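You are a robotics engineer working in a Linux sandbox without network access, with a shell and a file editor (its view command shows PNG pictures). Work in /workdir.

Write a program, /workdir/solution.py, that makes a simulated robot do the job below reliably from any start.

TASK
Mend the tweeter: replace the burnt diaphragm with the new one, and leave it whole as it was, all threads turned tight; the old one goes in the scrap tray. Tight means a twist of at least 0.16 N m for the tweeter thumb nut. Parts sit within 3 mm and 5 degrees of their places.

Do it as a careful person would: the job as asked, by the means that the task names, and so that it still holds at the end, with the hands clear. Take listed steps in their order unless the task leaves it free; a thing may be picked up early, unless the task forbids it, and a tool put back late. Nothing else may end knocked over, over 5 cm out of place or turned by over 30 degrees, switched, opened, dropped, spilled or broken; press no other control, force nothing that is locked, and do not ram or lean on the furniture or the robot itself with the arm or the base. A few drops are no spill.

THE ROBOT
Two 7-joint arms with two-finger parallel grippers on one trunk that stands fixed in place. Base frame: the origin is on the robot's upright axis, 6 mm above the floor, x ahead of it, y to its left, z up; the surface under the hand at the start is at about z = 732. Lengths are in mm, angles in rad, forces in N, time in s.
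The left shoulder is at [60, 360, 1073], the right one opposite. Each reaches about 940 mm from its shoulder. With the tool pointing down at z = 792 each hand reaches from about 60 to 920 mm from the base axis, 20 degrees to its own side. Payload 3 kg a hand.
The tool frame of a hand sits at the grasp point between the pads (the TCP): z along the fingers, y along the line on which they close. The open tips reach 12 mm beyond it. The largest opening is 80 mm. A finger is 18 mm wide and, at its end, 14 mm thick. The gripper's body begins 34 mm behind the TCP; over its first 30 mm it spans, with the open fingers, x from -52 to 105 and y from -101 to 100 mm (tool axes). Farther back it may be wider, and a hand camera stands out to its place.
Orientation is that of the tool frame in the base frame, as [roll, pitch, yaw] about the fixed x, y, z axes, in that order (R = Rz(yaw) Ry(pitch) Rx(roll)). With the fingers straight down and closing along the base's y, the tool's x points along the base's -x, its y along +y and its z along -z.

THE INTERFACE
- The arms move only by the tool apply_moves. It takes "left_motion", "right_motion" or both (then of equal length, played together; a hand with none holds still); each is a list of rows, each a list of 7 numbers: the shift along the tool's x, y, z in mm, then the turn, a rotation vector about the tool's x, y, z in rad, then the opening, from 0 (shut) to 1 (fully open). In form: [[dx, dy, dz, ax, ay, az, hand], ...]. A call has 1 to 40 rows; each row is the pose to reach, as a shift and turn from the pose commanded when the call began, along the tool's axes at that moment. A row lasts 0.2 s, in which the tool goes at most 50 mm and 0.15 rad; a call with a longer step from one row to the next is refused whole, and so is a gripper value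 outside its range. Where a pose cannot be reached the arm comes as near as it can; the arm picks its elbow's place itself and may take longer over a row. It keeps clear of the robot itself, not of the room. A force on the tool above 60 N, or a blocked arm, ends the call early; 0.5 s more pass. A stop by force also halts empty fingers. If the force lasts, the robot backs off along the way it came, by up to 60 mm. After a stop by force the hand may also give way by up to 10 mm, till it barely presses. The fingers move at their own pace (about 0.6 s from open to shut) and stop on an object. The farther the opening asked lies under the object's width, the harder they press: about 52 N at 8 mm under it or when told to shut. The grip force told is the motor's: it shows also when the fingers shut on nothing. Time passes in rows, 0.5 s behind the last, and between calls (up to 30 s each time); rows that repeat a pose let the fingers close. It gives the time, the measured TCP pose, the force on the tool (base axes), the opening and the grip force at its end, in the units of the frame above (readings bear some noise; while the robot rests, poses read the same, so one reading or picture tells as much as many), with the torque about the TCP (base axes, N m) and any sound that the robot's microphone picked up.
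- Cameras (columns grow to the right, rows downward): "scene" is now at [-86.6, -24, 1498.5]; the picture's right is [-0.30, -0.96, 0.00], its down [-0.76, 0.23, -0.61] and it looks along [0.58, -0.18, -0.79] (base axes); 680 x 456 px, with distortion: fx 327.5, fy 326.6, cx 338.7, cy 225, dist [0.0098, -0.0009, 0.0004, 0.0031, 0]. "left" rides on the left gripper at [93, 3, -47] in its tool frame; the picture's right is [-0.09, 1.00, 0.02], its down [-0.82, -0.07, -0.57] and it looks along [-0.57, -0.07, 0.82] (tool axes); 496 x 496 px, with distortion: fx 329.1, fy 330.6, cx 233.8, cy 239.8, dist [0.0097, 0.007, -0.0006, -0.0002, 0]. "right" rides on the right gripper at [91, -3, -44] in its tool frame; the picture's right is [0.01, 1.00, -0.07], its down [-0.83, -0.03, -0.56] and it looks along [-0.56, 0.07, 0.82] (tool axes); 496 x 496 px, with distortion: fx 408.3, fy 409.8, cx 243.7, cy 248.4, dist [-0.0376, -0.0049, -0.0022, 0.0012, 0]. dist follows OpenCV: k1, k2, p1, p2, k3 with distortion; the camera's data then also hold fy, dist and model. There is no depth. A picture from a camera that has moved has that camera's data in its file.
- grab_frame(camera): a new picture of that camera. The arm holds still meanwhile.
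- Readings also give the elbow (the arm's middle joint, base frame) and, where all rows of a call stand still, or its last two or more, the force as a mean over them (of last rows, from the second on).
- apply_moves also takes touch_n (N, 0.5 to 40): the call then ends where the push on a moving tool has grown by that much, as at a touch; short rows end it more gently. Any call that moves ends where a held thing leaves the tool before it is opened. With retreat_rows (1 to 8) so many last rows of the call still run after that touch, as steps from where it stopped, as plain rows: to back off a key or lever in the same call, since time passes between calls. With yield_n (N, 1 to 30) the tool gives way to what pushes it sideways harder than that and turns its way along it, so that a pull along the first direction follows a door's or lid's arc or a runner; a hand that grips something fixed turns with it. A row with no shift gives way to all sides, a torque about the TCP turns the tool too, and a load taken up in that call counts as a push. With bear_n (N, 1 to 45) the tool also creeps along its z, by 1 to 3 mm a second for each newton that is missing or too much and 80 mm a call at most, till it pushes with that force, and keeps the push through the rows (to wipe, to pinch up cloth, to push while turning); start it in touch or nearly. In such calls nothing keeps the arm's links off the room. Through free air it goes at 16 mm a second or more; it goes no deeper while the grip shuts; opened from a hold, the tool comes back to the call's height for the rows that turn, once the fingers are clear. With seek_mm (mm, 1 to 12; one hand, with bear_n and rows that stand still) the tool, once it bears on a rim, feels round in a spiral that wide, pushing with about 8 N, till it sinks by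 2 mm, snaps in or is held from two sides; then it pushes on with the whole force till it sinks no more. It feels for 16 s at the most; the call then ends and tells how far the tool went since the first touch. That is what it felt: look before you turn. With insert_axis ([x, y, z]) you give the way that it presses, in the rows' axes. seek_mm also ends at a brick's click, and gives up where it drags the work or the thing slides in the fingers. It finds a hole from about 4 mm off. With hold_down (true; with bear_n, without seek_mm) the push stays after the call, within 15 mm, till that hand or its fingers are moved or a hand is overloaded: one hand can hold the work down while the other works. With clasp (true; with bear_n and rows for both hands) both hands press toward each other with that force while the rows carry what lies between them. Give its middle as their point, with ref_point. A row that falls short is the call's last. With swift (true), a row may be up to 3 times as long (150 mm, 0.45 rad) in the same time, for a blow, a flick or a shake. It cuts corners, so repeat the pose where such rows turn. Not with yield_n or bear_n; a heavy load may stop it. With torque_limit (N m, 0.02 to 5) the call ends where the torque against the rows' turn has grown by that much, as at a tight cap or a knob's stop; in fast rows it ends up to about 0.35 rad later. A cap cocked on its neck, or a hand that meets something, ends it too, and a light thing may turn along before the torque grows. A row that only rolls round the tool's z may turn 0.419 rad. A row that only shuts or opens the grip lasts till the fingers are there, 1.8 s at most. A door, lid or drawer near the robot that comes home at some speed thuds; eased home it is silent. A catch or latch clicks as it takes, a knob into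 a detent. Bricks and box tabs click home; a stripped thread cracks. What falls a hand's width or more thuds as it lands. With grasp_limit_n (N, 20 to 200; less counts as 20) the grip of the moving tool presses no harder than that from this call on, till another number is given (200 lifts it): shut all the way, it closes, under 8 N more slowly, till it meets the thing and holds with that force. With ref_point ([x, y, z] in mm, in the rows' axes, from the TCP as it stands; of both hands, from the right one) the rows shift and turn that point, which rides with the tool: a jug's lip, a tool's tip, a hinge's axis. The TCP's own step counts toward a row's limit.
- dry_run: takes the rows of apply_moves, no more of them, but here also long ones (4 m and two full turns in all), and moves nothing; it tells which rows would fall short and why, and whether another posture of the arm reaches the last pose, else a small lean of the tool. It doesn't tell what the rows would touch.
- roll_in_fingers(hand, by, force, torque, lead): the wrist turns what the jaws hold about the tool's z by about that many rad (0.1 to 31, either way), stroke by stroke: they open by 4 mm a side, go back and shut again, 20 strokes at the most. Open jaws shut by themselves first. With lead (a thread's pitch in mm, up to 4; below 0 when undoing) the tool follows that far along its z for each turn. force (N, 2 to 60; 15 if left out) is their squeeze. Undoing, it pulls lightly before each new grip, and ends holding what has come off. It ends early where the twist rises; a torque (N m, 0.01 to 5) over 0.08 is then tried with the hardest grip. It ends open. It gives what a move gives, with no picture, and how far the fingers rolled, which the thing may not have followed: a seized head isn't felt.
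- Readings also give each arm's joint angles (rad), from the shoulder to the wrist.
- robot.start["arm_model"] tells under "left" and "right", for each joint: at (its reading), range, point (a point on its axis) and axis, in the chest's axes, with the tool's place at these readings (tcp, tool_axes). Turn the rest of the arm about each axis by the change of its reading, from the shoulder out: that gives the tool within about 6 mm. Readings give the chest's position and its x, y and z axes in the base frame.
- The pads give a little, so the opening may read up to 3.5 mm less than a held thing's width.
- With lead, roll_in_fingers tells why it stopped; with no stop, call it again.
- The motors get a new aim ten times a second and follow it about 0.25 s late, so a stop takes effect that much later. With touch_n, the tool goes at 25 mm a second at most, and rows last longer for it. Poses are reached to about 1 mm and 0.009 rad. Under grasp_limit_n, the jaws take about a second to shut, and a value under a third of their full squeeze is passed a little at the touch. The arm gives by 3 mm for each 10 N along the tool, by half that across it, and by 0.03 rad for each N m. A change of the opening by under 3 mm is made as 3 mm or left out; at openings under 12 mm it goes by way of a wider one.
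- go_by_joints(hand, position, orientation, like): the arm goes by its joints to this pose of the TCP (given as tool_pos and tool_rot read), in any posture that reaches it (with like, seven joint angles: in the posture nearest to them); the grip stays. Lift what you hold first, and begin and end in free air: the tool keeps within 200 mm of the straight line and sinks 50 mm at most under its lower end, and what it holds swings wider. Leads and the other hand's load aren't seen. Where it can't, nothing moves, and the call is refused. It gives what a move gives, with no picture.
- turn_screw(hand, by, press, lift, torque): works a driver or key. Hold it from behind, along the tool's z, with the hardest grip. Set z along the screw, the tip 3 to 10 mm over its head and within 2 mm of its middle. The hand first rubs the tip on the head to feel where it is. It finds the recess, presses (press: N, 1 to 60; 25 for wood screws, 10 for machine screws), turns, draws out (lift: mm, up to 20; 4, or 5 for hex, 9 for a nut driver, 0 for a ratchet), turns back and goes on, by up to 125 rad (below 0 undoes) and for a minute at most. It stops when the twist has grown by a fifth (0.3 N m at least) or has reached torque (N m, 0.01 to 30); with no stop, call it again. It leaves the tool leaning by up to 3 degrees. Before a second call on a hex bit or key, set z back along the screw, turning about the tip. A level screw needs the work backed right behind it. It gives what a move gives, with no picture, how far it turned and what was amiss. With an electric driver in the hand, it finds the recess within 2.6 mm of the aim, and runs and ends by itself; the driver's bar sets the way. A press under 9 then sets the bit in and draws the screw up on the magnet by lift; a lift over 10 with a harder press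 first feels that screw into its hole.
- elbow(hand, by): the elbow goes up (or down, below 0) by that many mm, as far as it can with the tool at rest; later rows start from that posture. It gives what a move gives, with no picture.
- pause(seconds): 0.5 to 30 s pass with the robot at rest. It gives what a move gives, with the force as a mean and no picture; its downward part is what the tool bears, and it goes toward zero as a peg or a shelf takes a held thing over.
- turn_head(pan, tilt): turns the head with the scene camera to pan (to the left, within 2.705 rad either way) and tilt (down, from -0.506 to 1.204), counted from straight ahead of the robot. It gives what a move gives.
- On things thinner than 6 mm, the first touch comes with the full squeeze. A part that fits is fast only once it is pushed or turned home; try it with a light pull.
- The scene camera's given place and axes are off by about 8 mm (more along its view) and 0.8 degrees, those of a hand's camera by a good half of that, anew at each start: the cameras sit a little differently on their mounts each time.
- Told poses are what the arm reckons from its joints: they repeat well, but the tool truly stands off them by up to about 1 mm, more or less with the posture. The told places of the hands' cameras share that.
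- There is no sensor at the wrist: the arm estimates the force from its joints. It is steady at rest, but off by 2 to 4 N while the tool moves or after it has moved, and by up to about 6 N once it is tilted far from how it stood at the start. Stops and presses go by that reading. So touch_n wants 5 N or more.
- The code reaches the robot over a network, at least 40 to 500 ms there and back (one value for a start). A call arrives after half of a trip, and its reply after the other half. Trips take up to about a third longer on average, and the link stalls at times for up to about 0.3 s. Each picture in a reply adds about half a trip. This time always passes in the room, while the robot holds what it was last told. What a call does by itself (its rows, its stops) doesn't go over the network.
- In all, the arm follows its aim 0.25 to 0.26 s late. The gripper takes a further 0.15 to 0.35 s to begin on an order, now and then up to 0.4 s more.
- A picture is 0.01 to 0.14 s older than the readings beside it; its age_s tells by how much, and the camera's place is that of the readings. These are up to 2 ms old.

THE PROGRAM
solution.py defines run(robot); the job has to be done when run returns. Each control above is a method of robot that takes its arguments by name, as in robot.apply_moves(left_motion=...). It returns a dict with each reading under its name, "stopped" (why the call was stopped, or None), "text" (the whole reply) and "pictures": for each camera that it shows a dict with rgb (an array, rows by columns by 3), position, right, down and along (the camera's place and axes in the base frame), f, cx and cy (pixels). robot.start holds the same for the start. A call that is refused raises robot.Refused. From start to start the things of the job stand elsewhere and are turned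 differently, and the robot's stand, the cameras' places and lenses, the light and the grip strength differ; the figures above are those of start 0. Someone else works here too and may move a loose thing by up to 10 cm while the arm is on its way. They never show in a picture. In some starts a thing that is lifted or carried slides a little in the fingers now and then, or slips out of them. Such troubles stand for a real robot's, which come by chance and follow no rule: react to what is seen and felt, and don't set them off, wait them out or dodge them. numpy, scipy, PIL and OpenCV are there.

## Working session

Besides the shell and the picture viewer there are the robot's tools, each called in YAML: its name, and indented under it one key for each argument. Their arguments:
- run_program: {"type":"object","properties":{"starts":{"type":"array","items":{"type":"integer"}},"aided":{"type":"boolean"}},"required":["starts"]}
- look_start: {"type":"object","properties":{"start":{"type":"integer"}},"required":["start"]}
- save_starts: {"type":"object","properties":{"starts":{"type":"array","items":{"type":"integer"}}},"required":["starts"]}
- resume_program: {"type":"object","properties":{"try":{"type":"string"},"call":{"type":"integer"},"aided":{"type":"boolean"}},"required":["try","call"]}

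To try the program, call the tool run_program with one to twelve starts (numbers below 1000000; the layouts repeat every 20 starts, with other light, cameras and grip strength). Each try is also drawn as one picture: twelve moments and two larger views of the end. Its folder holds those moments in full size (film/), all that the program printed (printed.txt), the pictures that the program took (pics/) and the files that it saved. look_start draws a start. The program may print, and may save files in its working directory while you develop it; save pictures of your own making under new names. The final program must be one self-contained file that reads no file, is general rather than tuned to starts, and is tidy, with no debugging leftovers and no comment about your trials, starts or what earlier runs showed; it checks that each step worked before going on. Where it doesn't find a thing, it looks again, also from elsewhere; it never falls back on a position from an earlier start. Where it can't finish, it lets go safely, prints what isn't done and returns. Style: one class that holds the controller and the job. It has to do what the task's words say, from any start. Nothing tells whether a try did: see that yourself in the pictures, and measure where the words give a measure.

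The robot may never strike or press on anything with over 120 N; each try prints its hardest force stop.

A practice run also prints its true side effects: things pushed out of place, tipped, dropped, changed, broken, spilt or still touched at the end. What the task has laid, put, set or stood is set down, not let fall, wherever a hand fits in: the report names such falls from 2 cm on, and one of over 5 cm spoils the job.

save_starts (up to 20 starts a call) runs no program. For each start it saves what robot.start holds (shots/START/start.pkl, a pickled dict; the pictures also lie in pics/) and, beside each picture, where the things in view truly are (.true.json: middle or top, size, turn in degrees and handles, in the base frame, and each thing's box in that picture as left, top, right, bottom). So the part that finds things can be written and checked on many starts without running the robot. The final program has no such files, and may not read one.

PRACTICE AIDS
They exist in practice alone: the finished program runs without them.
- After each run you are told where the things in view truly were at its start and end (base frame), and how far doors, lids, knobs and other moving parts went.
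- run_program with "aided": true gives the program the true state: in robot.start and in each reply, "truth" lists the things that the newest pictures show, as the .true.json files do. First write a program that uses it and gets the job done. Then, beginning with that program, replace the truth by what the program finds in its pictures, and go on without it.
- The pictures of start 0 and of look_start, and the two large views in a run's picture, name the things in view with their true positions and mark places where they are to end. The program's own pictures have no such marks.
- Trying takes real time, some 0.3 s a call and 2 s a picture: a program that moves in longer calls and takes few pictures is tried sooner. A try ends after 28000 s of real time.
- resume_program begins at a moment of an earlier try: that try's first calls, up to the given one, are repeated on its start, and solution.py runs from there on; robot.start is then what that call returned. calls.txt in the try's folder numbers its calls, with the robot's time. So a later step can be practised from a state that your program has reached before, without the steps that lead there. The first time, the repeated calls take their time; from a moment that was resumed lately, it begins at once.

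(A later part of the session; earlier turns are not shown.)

```bash
cd /workdir && dev/mk.sh final && cat src/a_head.py src/b_shapes.py src/d_map.py && sed -n 1,330p src/e_job.py
```

```text
1379 solution.py
"""Mend a horn tweeter: undo its two thumb nuts, lift off the throat cover, swap the burnt
diaphragm for the new one, and put everything together again with the nuts tight.

The head camera finds the work mat.  The right hand does the work; its camera is calibrated on
the tweeter and then measures every part before it is taken, in the fingers, and once it is put.
Lengths are in mm and angles in rad; a pose is a 4 x 4 matrix.
"""
from contextlib import suppress
from itertools import product
from types import SimpleNamespace

import cv2
import numpy as np
from numpy.linalg import inv, norm
from scipy import ndimage
from scipy.optimize import least_squares
from scipy.spatial.transform import Rotation

# ---------------------------------------------------------------------------- the parts
# Their sizes are in hundredths of the magnet's width; the scale is measured.
PLATE = 32.4        # the magnet's top plate over the bench
STUD_OUT = 41.0     # a stud from the magnet's axis
STUD_TOP = 18.0     # a stud's tip over the plate
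EAR = 5.1           # thickness of the cover's ears


def drum(radius, low, high, edges, bore=0.0, x=0.0, painted=True):
    """An upright cylinder.  Its clear edges: t(op), b(ottom), s(ides), h(ole)."""
    return SimpleNamespace(radius=radius, low=low, high=high, edges=edges, bore=bore, x=x, painted=painted)


SHAPES = {
    "magnet": [drum(50.0, -PLATE, 0.0, "t", painted=False), drum(28.0, 0.0, 2.2, "tbh", 25.2, painted=False),
               *(drum(2.7, 0.0, STUD_TOP, "st", x=x, painted=False) for x in (STUD_OUT, -STUD_OUT))],
    "cover": [drum(35.6, 0.0, 4.8, "tb"), *(drum(8.6, 0.0, EAR, "tbh", 3.2, x) for x in (STUD_OUT, -STUD_OUT)),
              drum(31.2, 4.8, 19.7, "ts"), drum(16.2, 19.7, 41.8, "th", 11.3, painted=False)],
    "nut": [drum(6.4, 0.0, 17.5, "bsh", 2.85), drum(9.8, 17.5, 27.3, "tbsh", 2.85)],
    "diaphragm": [drum(24.7, 0.0, 10.6, "tbsh", 17.3)],
}

# A part is held by its topmost drum: the grasp point over that drum's top (mm), the squeeze (N),
# how far the fingers may lean from the upright and from the part's axis, and how far over its
# seat the part first meets the tweeter and may come to rest.
GRASPS = {"cover": SimpleNamespace(over=-7.0, force=45, tilt=0.85, lean=1.6, entry=STUD_TOP, rest=3.0),
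          "nut": SimpleNamespace(over=1.0, force=40, tilt=0.42, lean=3.9, entry=STUD_TOP - EAR, rest=9.0),
          "diaphragm": SimpleNamespace(over=6.0, force=25, tilt=0.42, lean=3.9, entry=2.2, rest=1.6)}
# The bulk of a thing: the height of its middle over its foot, and its radius.
BULKS = {kind: SimpleNamespace(middle=middle, radius=radius) for kind, middle, radius in (
    ("tweeter", 55, 32), ("magnet", 25, 50), ("cover", 16, 32), ("nut", 15, 11), ("diaphragm", 5.3, 25),
    ("tray", 10, 45))}
TRAY_FLOOR, TRAY_RIM, TRAY_HALF = 4.0, 22.0, 58.0       # the scrap tray, roughly, in mm
NUTS = {"first nut": STUD_OUT, "second nut": -STUD_OUT}


def kind_of(name):
    return name.split()[-1]


# ---------------------------------------------------------------------------- the bench from above
CELL = 4.0
CELLS = np.stack(np.meshgrid(np.arange(200, 1000, CELL), np.arange(-680, 320, CELL), indexing="ij"), axis=-1)


def from_above(view, image, z):
    """An image of the view as a map over CELLS, taking all that it shows to lie at height z."""
    return sample(image, project(view, np.dstack([CELLS, np.full(CELLS.shape[:2], z)])))


def mean_under(chart, stencil):
    """For each cell the mean of a map under a stencil that is centred there."""
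    return cv2.filter2D(np.float32(chart), -1, np.float32(stencil / stencil.sum()), borderType=cv2.BORDER_CONSTANT)


def ring_mean(chart, inner, outer):
    """For each cell the mean over the cells from inner to outer mm away."""
    steps = np.arange(-int(outer / CELL), int(outer / CELL) + 1) * CELL
    away = np.hypot(*np.meshgrid(steps, steps))
    return mean_under(chart, (away >= inner) & (away <= outer))


def away_from(place):
    return norm(CELLS - place[:2], axis=-1)


def square_out(at):
    """For each cell half the side of the square round this pose on which it lies."""
    return np.abs((CELLS - at[:2, 3]) @ at[:2, :2]).max(axis=-1)


def best_cell(merit):
    return CELLS.reshape(-1, 2)[merit.argmax()]


def headroom(points, heights, span):
    """How far, up to 8 mm, the lowest of each row of points is over a map of heights, within a span of cells."""
    cells = np.moveaxis((points[..., :2] - CELLS[0, 0]) / CELL, -1, 0)
    below = ndimage.map_coordinates(ndimage.maximum_filter(heights, span), cells, order=0, mode="nearest")
    return np.where(below > 8, points[..., 2] - below, 8).min(axis=-1, initial=8)


def largest_patch(cells):
    patches, _ = ndimage.label(ndimage.binary_opening(cells, iterations=2))
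    return patches == 1 + np.bincount(patches.ravel(), minlength=2)[1:].argmax()


def bare_mat(views, bench):
    """The cells in which any of the views shows the work mat: the largest patch of the commonest green."""
    shown = np.array([from_above(view, view.clear, bench) > 0.99 for view in views])
    logs = np.array([cv2.GaussianBlur(from_above(view, view.logs, bench), (0, 0), 0.8) for view in views])
    hues = logs[..., ::2] - logs[..., 1:2]
    green = np.clip(np.minimum(-hues[..., 0], 0.1 - hues[..., 1]), 0, 0.3) * np.exp(logs[..., 1]) * shown
    middle = away_from(best_cell(ring_mean(green.max(axis=0), 0, 200))) < 200
    alike = norm(hues - np.median(hues[shown & middle], axis=0), axis=-1) < 0.08
    bright = logs[..., 1] > np.median(logs[shown & middle][:, 1]) - 0.8
    return largest_patch((alike & bright & shown).any(axis=0))


def blobs(chart, radius, mat):
    """Patches of a map that are about so large and stand alone, as (merit, place); mat round them counts."""
    merit = ring_mean(chart, 0, radius) - ring_mean(chart, radius + 15, radius + 35)
    merit *= 0.2 + ring_mean(mat, radius + 20, radius + 50)
    found = []
    while merit.max() > 0.05 and len(found) < 3:
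        found.append((merit.max(), best_cell(merit)))
        merit *= away_from(found[-1][1]) > 2 * radius
    return found


def lumps(views, name, around, scale, others, mat):
    """The middles of the lumps of space, near a point of the bench, that have a part's colour from several sides."""
    near, levels = away_from(around) < 130, np.arange(2, 110, CELL)
    points = np.array([(*cell, around[2] + z) for cell in CELLS[near] for z in levels])
    votes = np.zeros(len(points))
    for view in views:
        pixels = project(view, points)
        painted = sample(cv2.GaussianBlur(view.paints[kind_of(name)], (0, 0), 2), pixels) > 0.25
        seen = (sample(view.clear, pixels) > 0.99) & unhidden(points, view.camera[:3, 3], others, scale)
        votes += seen * np.where(painted, 1, -1)
    solid, chart, radius = np.maximum(votes - 1, 0), np.zeros(near.shape), BULKS[kind_of(name)].radius * scale
    chart[near] = solid.reshape(-1, len(levels)).sum(axis=1)
    return [np.average(points, axis=0, weights=solid * (norm(points[:, :2] - place, axis=1) < radius + 12))
            for _, place in blobs(chart, radius, mat)]


def tray_in(view, bench):
    """The pose of the square yellow tray if the view shows enough of it, else None."""
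    yellow = np.where(ndimage.binary_fill_holes(view.paints["tray"] > 0.2), view.clear, -0.5 * view.clear)
    votes = np.minimum(from_above(view, yellow, bench + TRAY_FLOOR), from_above(view, yellow, bench + TRAY_RIM))
    trials = []
    for yaw in np.arange(0, np.pi / 2, 0.07):
        out = square_out(pose(*CELLS[30, 30], 0, yaw))[:61, :61] - TRAY_HALF
        merit = mean_under(votes, ramp(-out, -3, 9)) - 2 * mean_under(votes > 0.5, (out > 8) & (out < 24))
        trials.append((merit.max(), pose(*best_cell(merit), bench, yaw)))
    merit, at = max(trials, key=lambda trial: trial[0])
    return at if merit > 0.3 else None


# ---------------------------------------------------------------------------- the hand
# The "hand" frame is the tool frame turned upright: z up when the fingers point down, y along the
# line on which they close, x away from the camera.
DOWN = np.diag([-1.0, 1.0, -1.0, 1.0])
SHOULDER = np.array([60.0, -360.0])
PALM = np.vstack([lattice(np.linspace(-45, 52, 13), np.linspace(-101, 101, 25), [34]),
                  lattice(np.linspace(-110, -45, 9), np.linspace(-25, 25, 7), [28]),
                  lattice([52], np.linspace(-101, 101, 13), np.linspace(50, 110, 5)),
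                  lattice([75], np.linspace(-60, 60, 5), np.linspace(130, 280, 6))])


def fingertips(opening):
    return lattice(np.linspace(-9, 9, 5), np.linspace(-1, 1, 21) * (opening / 2 + 16), [-12])


def lowest(hand, points):
    return carried(hand, points)[:, 2].min()


def azimuth(at):
    x, y = at[:2, 3] - SHOULDER
    return np.arctan2(y, x)


def easy_yaw(at, yaw=None, period=2 * np.pi):
    """The yaw in the middle of the wrist's range at a place, or the nearest to it that is whole periods from yaw."""
    middle = azimuth(at) + 0.7
    return middle if yaw is None else middle + wrapped(yaw - middle, period)


def wrist_strain(hand):
    """About how far the last joint is from the middle of its range; leaning sideways turns it too."""
    lean_left = hand[:2, 2] @ [-np.sin(azimuth(hand)), np.cos(azimuth(hand))]
    return abs(wrapped(heading(hand) - easy_yaw(hand)) - 1.6 * lean_left)


def in_reach(hand):
    x, y, z = carried(inv(hand @ pose(z=210)), [*SHOULDER, 1073])
    return np.hypot(np.hypot(x, y) - 88, z) < 708 and wrist_strain(hand) < 2.6


def line(start, goal, step):
    """The hand's poses after start on the straight way to goal, at most so many mm and a row's turn apart."""
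    ends = []
    for at in (start, goal):
        roll, pitch, yaw = Rotation.from_matrix(at[:3, :3]).as_euler("xyz")
        ends.append(np.array([*at[:3, 3], easy_yaw(at, yaw), pitch, roll]))
    way = ends[1] - ends[0]
    count = int(max(norm(way[:3]) / step, np.abs(way[3:]).sum() / 0.14)) + 1
    return [pose(*numbers) for numbers in np.linspace(*ends, count + 1)[1:]]


# ---------------------------------------------------------------------------- the controller and the job
TRAVEL = 125.0      # height of the empty hand over the plate, for moving about and looking
CARRY = 70.0        # height of a carried part's foot over the plate
SKIM = 38.0         # and over the bench, on its way into the tray
STROKE = 1.6        # how far the fingers can turn a nut and stay clear of the cover's neck
UNDO, DO_UP = 1, -1
TIGHT = 0.16        # N m
TOUCH = 8           # N
STIFFNESS = 2.0     # N for each mm that the arm is sent down on something


class Setback(Exception):
    """A step did not go as it should and has to be taken up again."""


class TweeterRepair:
    """Moves the right hand, keeps track of where the parts are, and does the job step by step."""

    def __init__(self, robot):
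        self.robot = robot
        self.opening = 80.0                     # asked of the fingers
        self.press = 0.5                        # push on a firmly gripped nut, as a share of the squeeze
        self.lens = np.zeros(7)                 # errors of the hand camera
        self.scale, self.bench = 1.1, 735.0     # first guesses, till they are measured
        self.mat = None                         # the cells of the work mat
        self.magnet = self.home = None          # pose of the magnet's plate: now, and as it was found
        self.seen = None                        # the latest measurement of the tweeter
        self.fitted = {}                        # parts on the magnet, with their poses on it
        self.loose = {}                         # other things, with their poses
        self.lost = {}                          # parts that fell or were moved, with their last places
        self.misses = []                        # grasps that did not work
        self.held = None                        # the part in the fingers
        self.note(robot.start)

    # ------------------------------------------------------------------------ moving
    def note(self, reply):
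        """Take over the readings of a reply, and notice when the held part is gone."""
        self.hand = pose(*reply["right_tool_pos"], *reply["right_tool_rot"][::-1]) @ DOWN
        self.gap, self.joints = reply["right_finger_gap"], reply["right_joint angles"]
        self.push, self.twist = reply["right_contact_force"][2], reply["right_moment"][2]
        self.squeeze = reply["right_gripper_force"]
        if self.held and (self.gap < self.held.gap - 5 or "left the tool" in (reply["stopped"] or "")):
            name, self.held = self.held.name, None
            self.lost[name] = self.hand[:2, 3]
            raise Setback(f"the {name} slipped from the fingers")

    def play(self, poses, openings=None, **options):
        """One call through poses that count from the hand's present one.  Tells whether a touch ended it."""
        openings = openings or [self.opening] * len(poses)
        tools = [DOWN @ at @ DOWN for at in poses]
        rows = [[*at[:3, 3], *Rotation.from_matrix(at[:3, :3]).as_rotvec(), min(opening / 80, 1)]
                for at, opening in zip(tools, openings)]
        reply = self.robot.apply_moves(right_motion=np.array(rows).tolist(), **options)
        self.opening = openings[-1]
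        self.note(reply)
        if reply["stopped"] and not {"touch_n", "seek_mm"} & set(options):
            raise Setback(f"the arm was {reply['stopped']}")
        return bool(reply["stopped"])

    def move(self, goal, step=30.0, via=(), **options):
        """Take the hand to a pose in straight lines, by so many mm a row.  Tells whether a touch stopped it."""
        path = [self.hand]
        for at in (*via, goal):
            path += line(path[-1], at, step)
        rows = 5 if step > 10 else 40
        for first in range(0, len(path) - 1, rows):
            start, *rest = path[first:first + rows + 1]
            if step > 10:
                self.tuck_elbow(start, rest[-1])
            if self.play([inv(start) @ at for at in rest], **options):
                return True
        return False

    def tuck_elbow(self, at, toward):
        """Left to itself the elbow wanders outward, where a wall may be: in free air, bring it back in."""
        first, second, _, fourth, _, sixth, seventh = self.joints
        stretch = norm(toward[:2, 3] - SHOULDER) - 0.55 * (toward[2, 3] - 900)
        wanted = max(azimuth(toward), 0) * ramp(stretch, 400, 550)
        in_free_air = at[2, 3] > max(self.aloft(at)[2, 3] - 8, self.bench + 90) and tilt(at) < 0.3
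        if in_free_air and not max(wanted - 0.3, -0.22) < first < wanted + 0.3:
            with suppress(self.robot.Refused):
                self.note(self.robot.go_by_joints(
                    hand="right", position=at[:3, 3].tolist(),
                    orientation=Rotation.from_matrix((at @ DOWN)[:3, :3]).as_euler("xyz").tolist(),
                    like=[float(angle) for angle in (wanted, second, azimuth(at) - wanted, fourth, 0, sixth, seventh)]))

    def grip(self, opening, **options):
        self.play([pose()] * 2, [opening] * 2, **options)

    def aloft(self, at):
        """The upright pose at the height for moving about, over this one.

        The old diaphragm is kept just clear of what stands there, so that it cannot fall far into the tray.
        """
        if not self.held:
            return pose(*at[:2, 3], self.bench + PLATE * self.scale + TRAVEL, heading(at))
        name = self.held.name
        down = pose(*at[:2, 3], self.bench + self.grasp_height(name), heading(at))
        if name != "old diaphragm":
            return pose(z=PLATE * self.scale + CARRY) @ down
        points = carried(down, np.vstack([PALM, fingertips(self.gap), *bodies(name, self.held.pose, self.scale)]))
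        return pose(z=max(SKIM, 12 - headroom(points - [0, 0, self.bench], self.heights(name), 13))) @ down

    def rise(self, more=0.0):
        climb = self.aloft(self.hand)[2, 3] + more - self.hand[2, 3]
        if climb > 5:
            self.move(pose(z=climb) @ self.hand, 20)

    def travel(self, over):
        """Take the hand over a pose, nowhere lower than the height for moving about."""
        self.rise()
        *via, goal = line(self.hand, self.aloft(over), 29)
        self.move(goal, via=[pose(z=max(self.aloft(at)[2, 3] - at[2, 3], 0)) @ at for at in via])

    def sink(self, goal, short):
        """Take on the goal's lean up in the air, then go down till so many mm over it."""
        over = self.aloft(goal)[2, 3] - goal[2, 3]
        self.move(pose(z=over) @ goal)
        self.move(pose(z=min(short, over)) @ goal, 20)

    def feel_down(self, goal, beyond):
        """Lower the hand slowly till something is touched; gives how far over the goal it then is."""
        self.move(pose(z=-beyond) @ goal, 0.7, touch_n=TOUCH)
        return self.hand[2, 3] - goal[2, 3]

    def let_go(self):
        self.held = None
        if self.opening == 0:
            self.grip(self.gap + 9)

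    # ------------------------------------------------------------------------ room on the bench
    def things(self, without=None):
        return [(name, at) for name, at in [*placed(self.fitted, self.magnet), *self.loose.items()] if name != without]

    def heights(self, without):
        """A map of how high things stand over the bench.  Behind and beside the mat a slope is assumed."""
        columns = self.mat.any(axis=0)
        behind_front = np.maximum.accumulate(self.mat | ~columns, axis=0)
        heights = 1.7 * CELL * ndimage.distance_transform_edt(~self.mat) * behind_front
        open_side = ~np.maximum.accumulate(columns[::-1])[::-1]
        heights[:, open_side] = np.minimum(heights[:, open_side] / 3, 60)
        for name, at in self.things(without):
            if name == "tray":
                out = square_out(at) - TRAY_HALF
                heights = np.where(out < 0, np.where(out < -12, TRAY_FLOOR, TRAY_RIM), heights)
                continue
            for corners in bodies(name, at, self.scale):
                middle = corners.mean(axis=0)
                covered = away_from(middle) < norm((corners - middle)[:, :2], axis=1).max() + 1
                heights = np.maximum(heights, covered * (corners[:, 2].max() - self.bench))
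        return heights

    def roomiest(self, hands, costs, opening, name):
        """Of these poses of the hand at a part, the one that keeps best clear of other things, at a low cost."""
        hull, heights = np.vstack([PALM, fingertips(opening)]), self.heights(name)
        points = np.array([carried(hand, hull) for hand in hands]) - [0, 0, self.bench]
        merits = sum(weight * headroom(points, heights, span) for span, weight in ((1, 1.0), (5, 0.15), (9, 0.05)))
        return hands[np.argmax(merits - costs)]

    def parking_merits(self, name):
        """A map of how good a place is for a part: with bare mat all round, and handy."""
        room = CELL * ndimage.distance_transform_edt(self.mat & (self.heights(name) == 0))
        from_front = CELL * np.cumsum(self.mat, axis=0)
        handy = (-0.15 * np.abs(away_from(self.magnet[:3, 3]) - 190) + 0.1 * np.minimum(from_front, 200)
                 - 0.5 * np.maximum(np.abs(away_from(SHOULDER) - 525) - 175, 0)
                 - 0.5 * np.maximum(SHOULDER[1] + 90 - CELLS[..., 1], 0))
        if name == "cover":
            return np.minimum(room, 100) + handy - 500 * (room < 65)
        if "cover" in self.fitted:
            room = np.minimum(room, away_from(best_cell(np.minimum(room, 100) + handy)) - 55)
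        return np.minimum(room, 70) + handy - 500 * (room < 45)

    def parking_pose(self):
        """The hand's pose that puts the held part on a free place, as upright as the bench lets the hand lean."""
        name, leans = self.held.name, []
        for pitch in np.arange(-0.7, 1.21, 0.02):
            hand = pose(pitch=pitch)
            corners = np.vstack(bodies(name, hand @ self.held.pose, self.scale))
            foot = corners[:, 2].min()
            drop = max(foot + 2 - lowest(hand, np.vstack([PALM, fingertips(0)])), 0)
            if drop < 7:
                leans.append((tilt(hand @ self.held.pose) + 0.01 * drop,
                              pose(-corners[:, 0].mean(), 0, self.bench + drop - foot) @ hand))
        hand = min(leans, key=lambda lean: lean[0])[1]
        leaning = (1.2, 0.8, 0.4) if hand[0, 2] > 0 else (-1.1, -0.8)
        turns = (0, -0.8, 0.8, 1.6) if tilt(self.held.pose) < 0.4 else leaning
        merits, places = self.parking_merits(name)[::4, ::4].ravel(), CELLS[::4, ::4].reshape(-1, 2)
        choices = list(product(np.argsort(-merits)[:150], enumerate(turns)))
        return self.roomiest(
            [pose(*places[index], 0, easy_yaw(pose(*places[index])) + turn) @ hand for index, (_, turn) in choices],
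            [0.2 * rank - 0.1 * merits[index] for index, (rank, _) in choices], self.width(name) + 14, name)

    # ------------------------------------------------------------------------ seeing
    def snap(self, zoom=1.0):
        """A view of the hand camera as it is told, without the fingers."""
        view = make_view(self.robot.grab_frame(camera="right")["pictures"]["right"], zoom)
        view.clear = masked(corrected(view, self.lens), finger_bodies(self.hand, self.gap)).clear
        return view

    def look(self, zoom=1.0):
        """A calibrated view past the fingers and past what they hold, which is measured on the way."""
        view = corrected(self.snap(zoom), self.lens)
        if not self.held:
            return view
        self.see_held(view)
        return masked(view, bodies(self.held.name, self.hand @ self.held.pose, 1.03 * self.scale))

    def sweep(self, sideways):
        """Take the hand across the mat, high up, looking ahead or sideways; yields at each place from which to look."""
        cells = CELLS[self.mat]
        x, y = min(np.percentile(cells[:, 0], 55 if sideways else 30), 660), cells[:, 1].mean()
        self.rise(40)
        for aside in (-130, 0, 150):
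            self.move(pose(x, max(y + aside, SHOULDER[1] + 60), self.bench + 340, 1.5 * sideways, 0.25), 40)
            yield

    def seat(self, name, rise=0.0):
        """Where a part belongs on the magnet."""
        return pose(NUTS[name] * self.scale, 0, EAR * self.scale + rise) if name in NUTS else pose(z=rise)

    def rise_of(self, name):
        return self.fitted[name][2, 3] - self.seat(name)[2, 3]

    def calibrate(self, place):
        """Look at the tweeter from several sides, to learn its pose and scale, the bench and the camera's errors."""
        at, views, seen = pose(*place, self.bench + PLATE * self.scale), [], []
        for yaw, *stand in ((0, -70, 0, 230, 0, 0), (-0.3, -58, 0, 120, 0, -0.4), (0, 25, 45, 135, 0, 0),
                            (0.4, 13, -30, 135, 0, 0.25), (2.6, 0, 30, 125, 0, 0), (1.3, -45, -20, 100, 0, 0)):
            self.move(pose(*at[:3, 3], yaw) @ pose(*stand))
            views.append(self.snap())
            seen.append(whole_tweeter(views[-1], at, 0.2 if seen else np.pi / 2))
            if not seen[-1]:
                return False
            at = seen[-1][0]
        marks = np.vstack([spokes(4) * 50, [[0, 0, 42]]])
        prior = np.array([*at[:3, 3], heading(at), seen[0][1], *np.zeros(7)])
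        spread = np.array([20, 20, 20, 0.2, 0.2, 4, 4, 4, 0.008, 0.008, 0.008, 0.01])

        def misses(values):
            points = carried(pose(*values[:4]), marks * values[4])
            pixels = np.array([project(corrected(view, values[5:]), points) for view in views])
            return np.concatenate([(pixels - goals).ravel(), (values - prior) / spread])

        numbers = prior
        for _ in range(2):
            better = [corrected(view, numbers[5:]) for view in views]
            if numbers is not prior:
                seen = [whole_tweeter(view, pose(*numbers[:4]), 0) for view in better]
            if not all(seen):
                return False
            goals = [project(view, carried(at, marks * scale)) for view, (at, scale) in zip(better, seen)]
            numbers = least_squares(misses, numbers, x_scale=spread).x
        if misses(numbers).std() > 1.5:
            return False
        self.magnet = self.home = pose(*numbers[:4])
        self.scale, self.lens, self.bench = numbers[4], numbers[5:], numbers[2] - PLATE * numbers[4]
        self.fitted = {name: self.seat(name) for name in ("magnet", "old diaphragm", "cover", *NUTS)}
        return True

    def see_tweeter(self, view, guess, least=0.4, nut=None):
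        """Measure the magnet and the parts on it.  A gripped nut is its pivot, and that nut's height is searched for.

        Gives the magnet's pose, the parts' poses on it and the shares of their edges that show;
        or None where less than the least share does.
        """
        parts, pivot = dict(self.fitted), self.seat(nut) if nut else pose()
        about = dict(placed(parts, inv(pivot)))
        if nut:
            at, _ = search(view, about, guess @ pivot, self.scale, 0, 1.0)
            at, _ = search(view, about, at, self.scale, 4.5, 0.1)
            rises = np.arange(max(self.rise_of(nut) - 4, -1), self.rise_of(nut) + 4, 0.4)
            merits = likeness(view, [(nut, at)], self.scale, lattice([0], [0], rises), self.in_the_way(nut))
            parts[nut] = self.seat(nut, rises[merits.argmax()])
        else:
            at, _ = search(view, about, guess, self.scale, 30)
            at, _ = search(view, about, at, self.scale, 1.5, min(0.3 + apart(at, self.magnet) / 10, np.pi))
```

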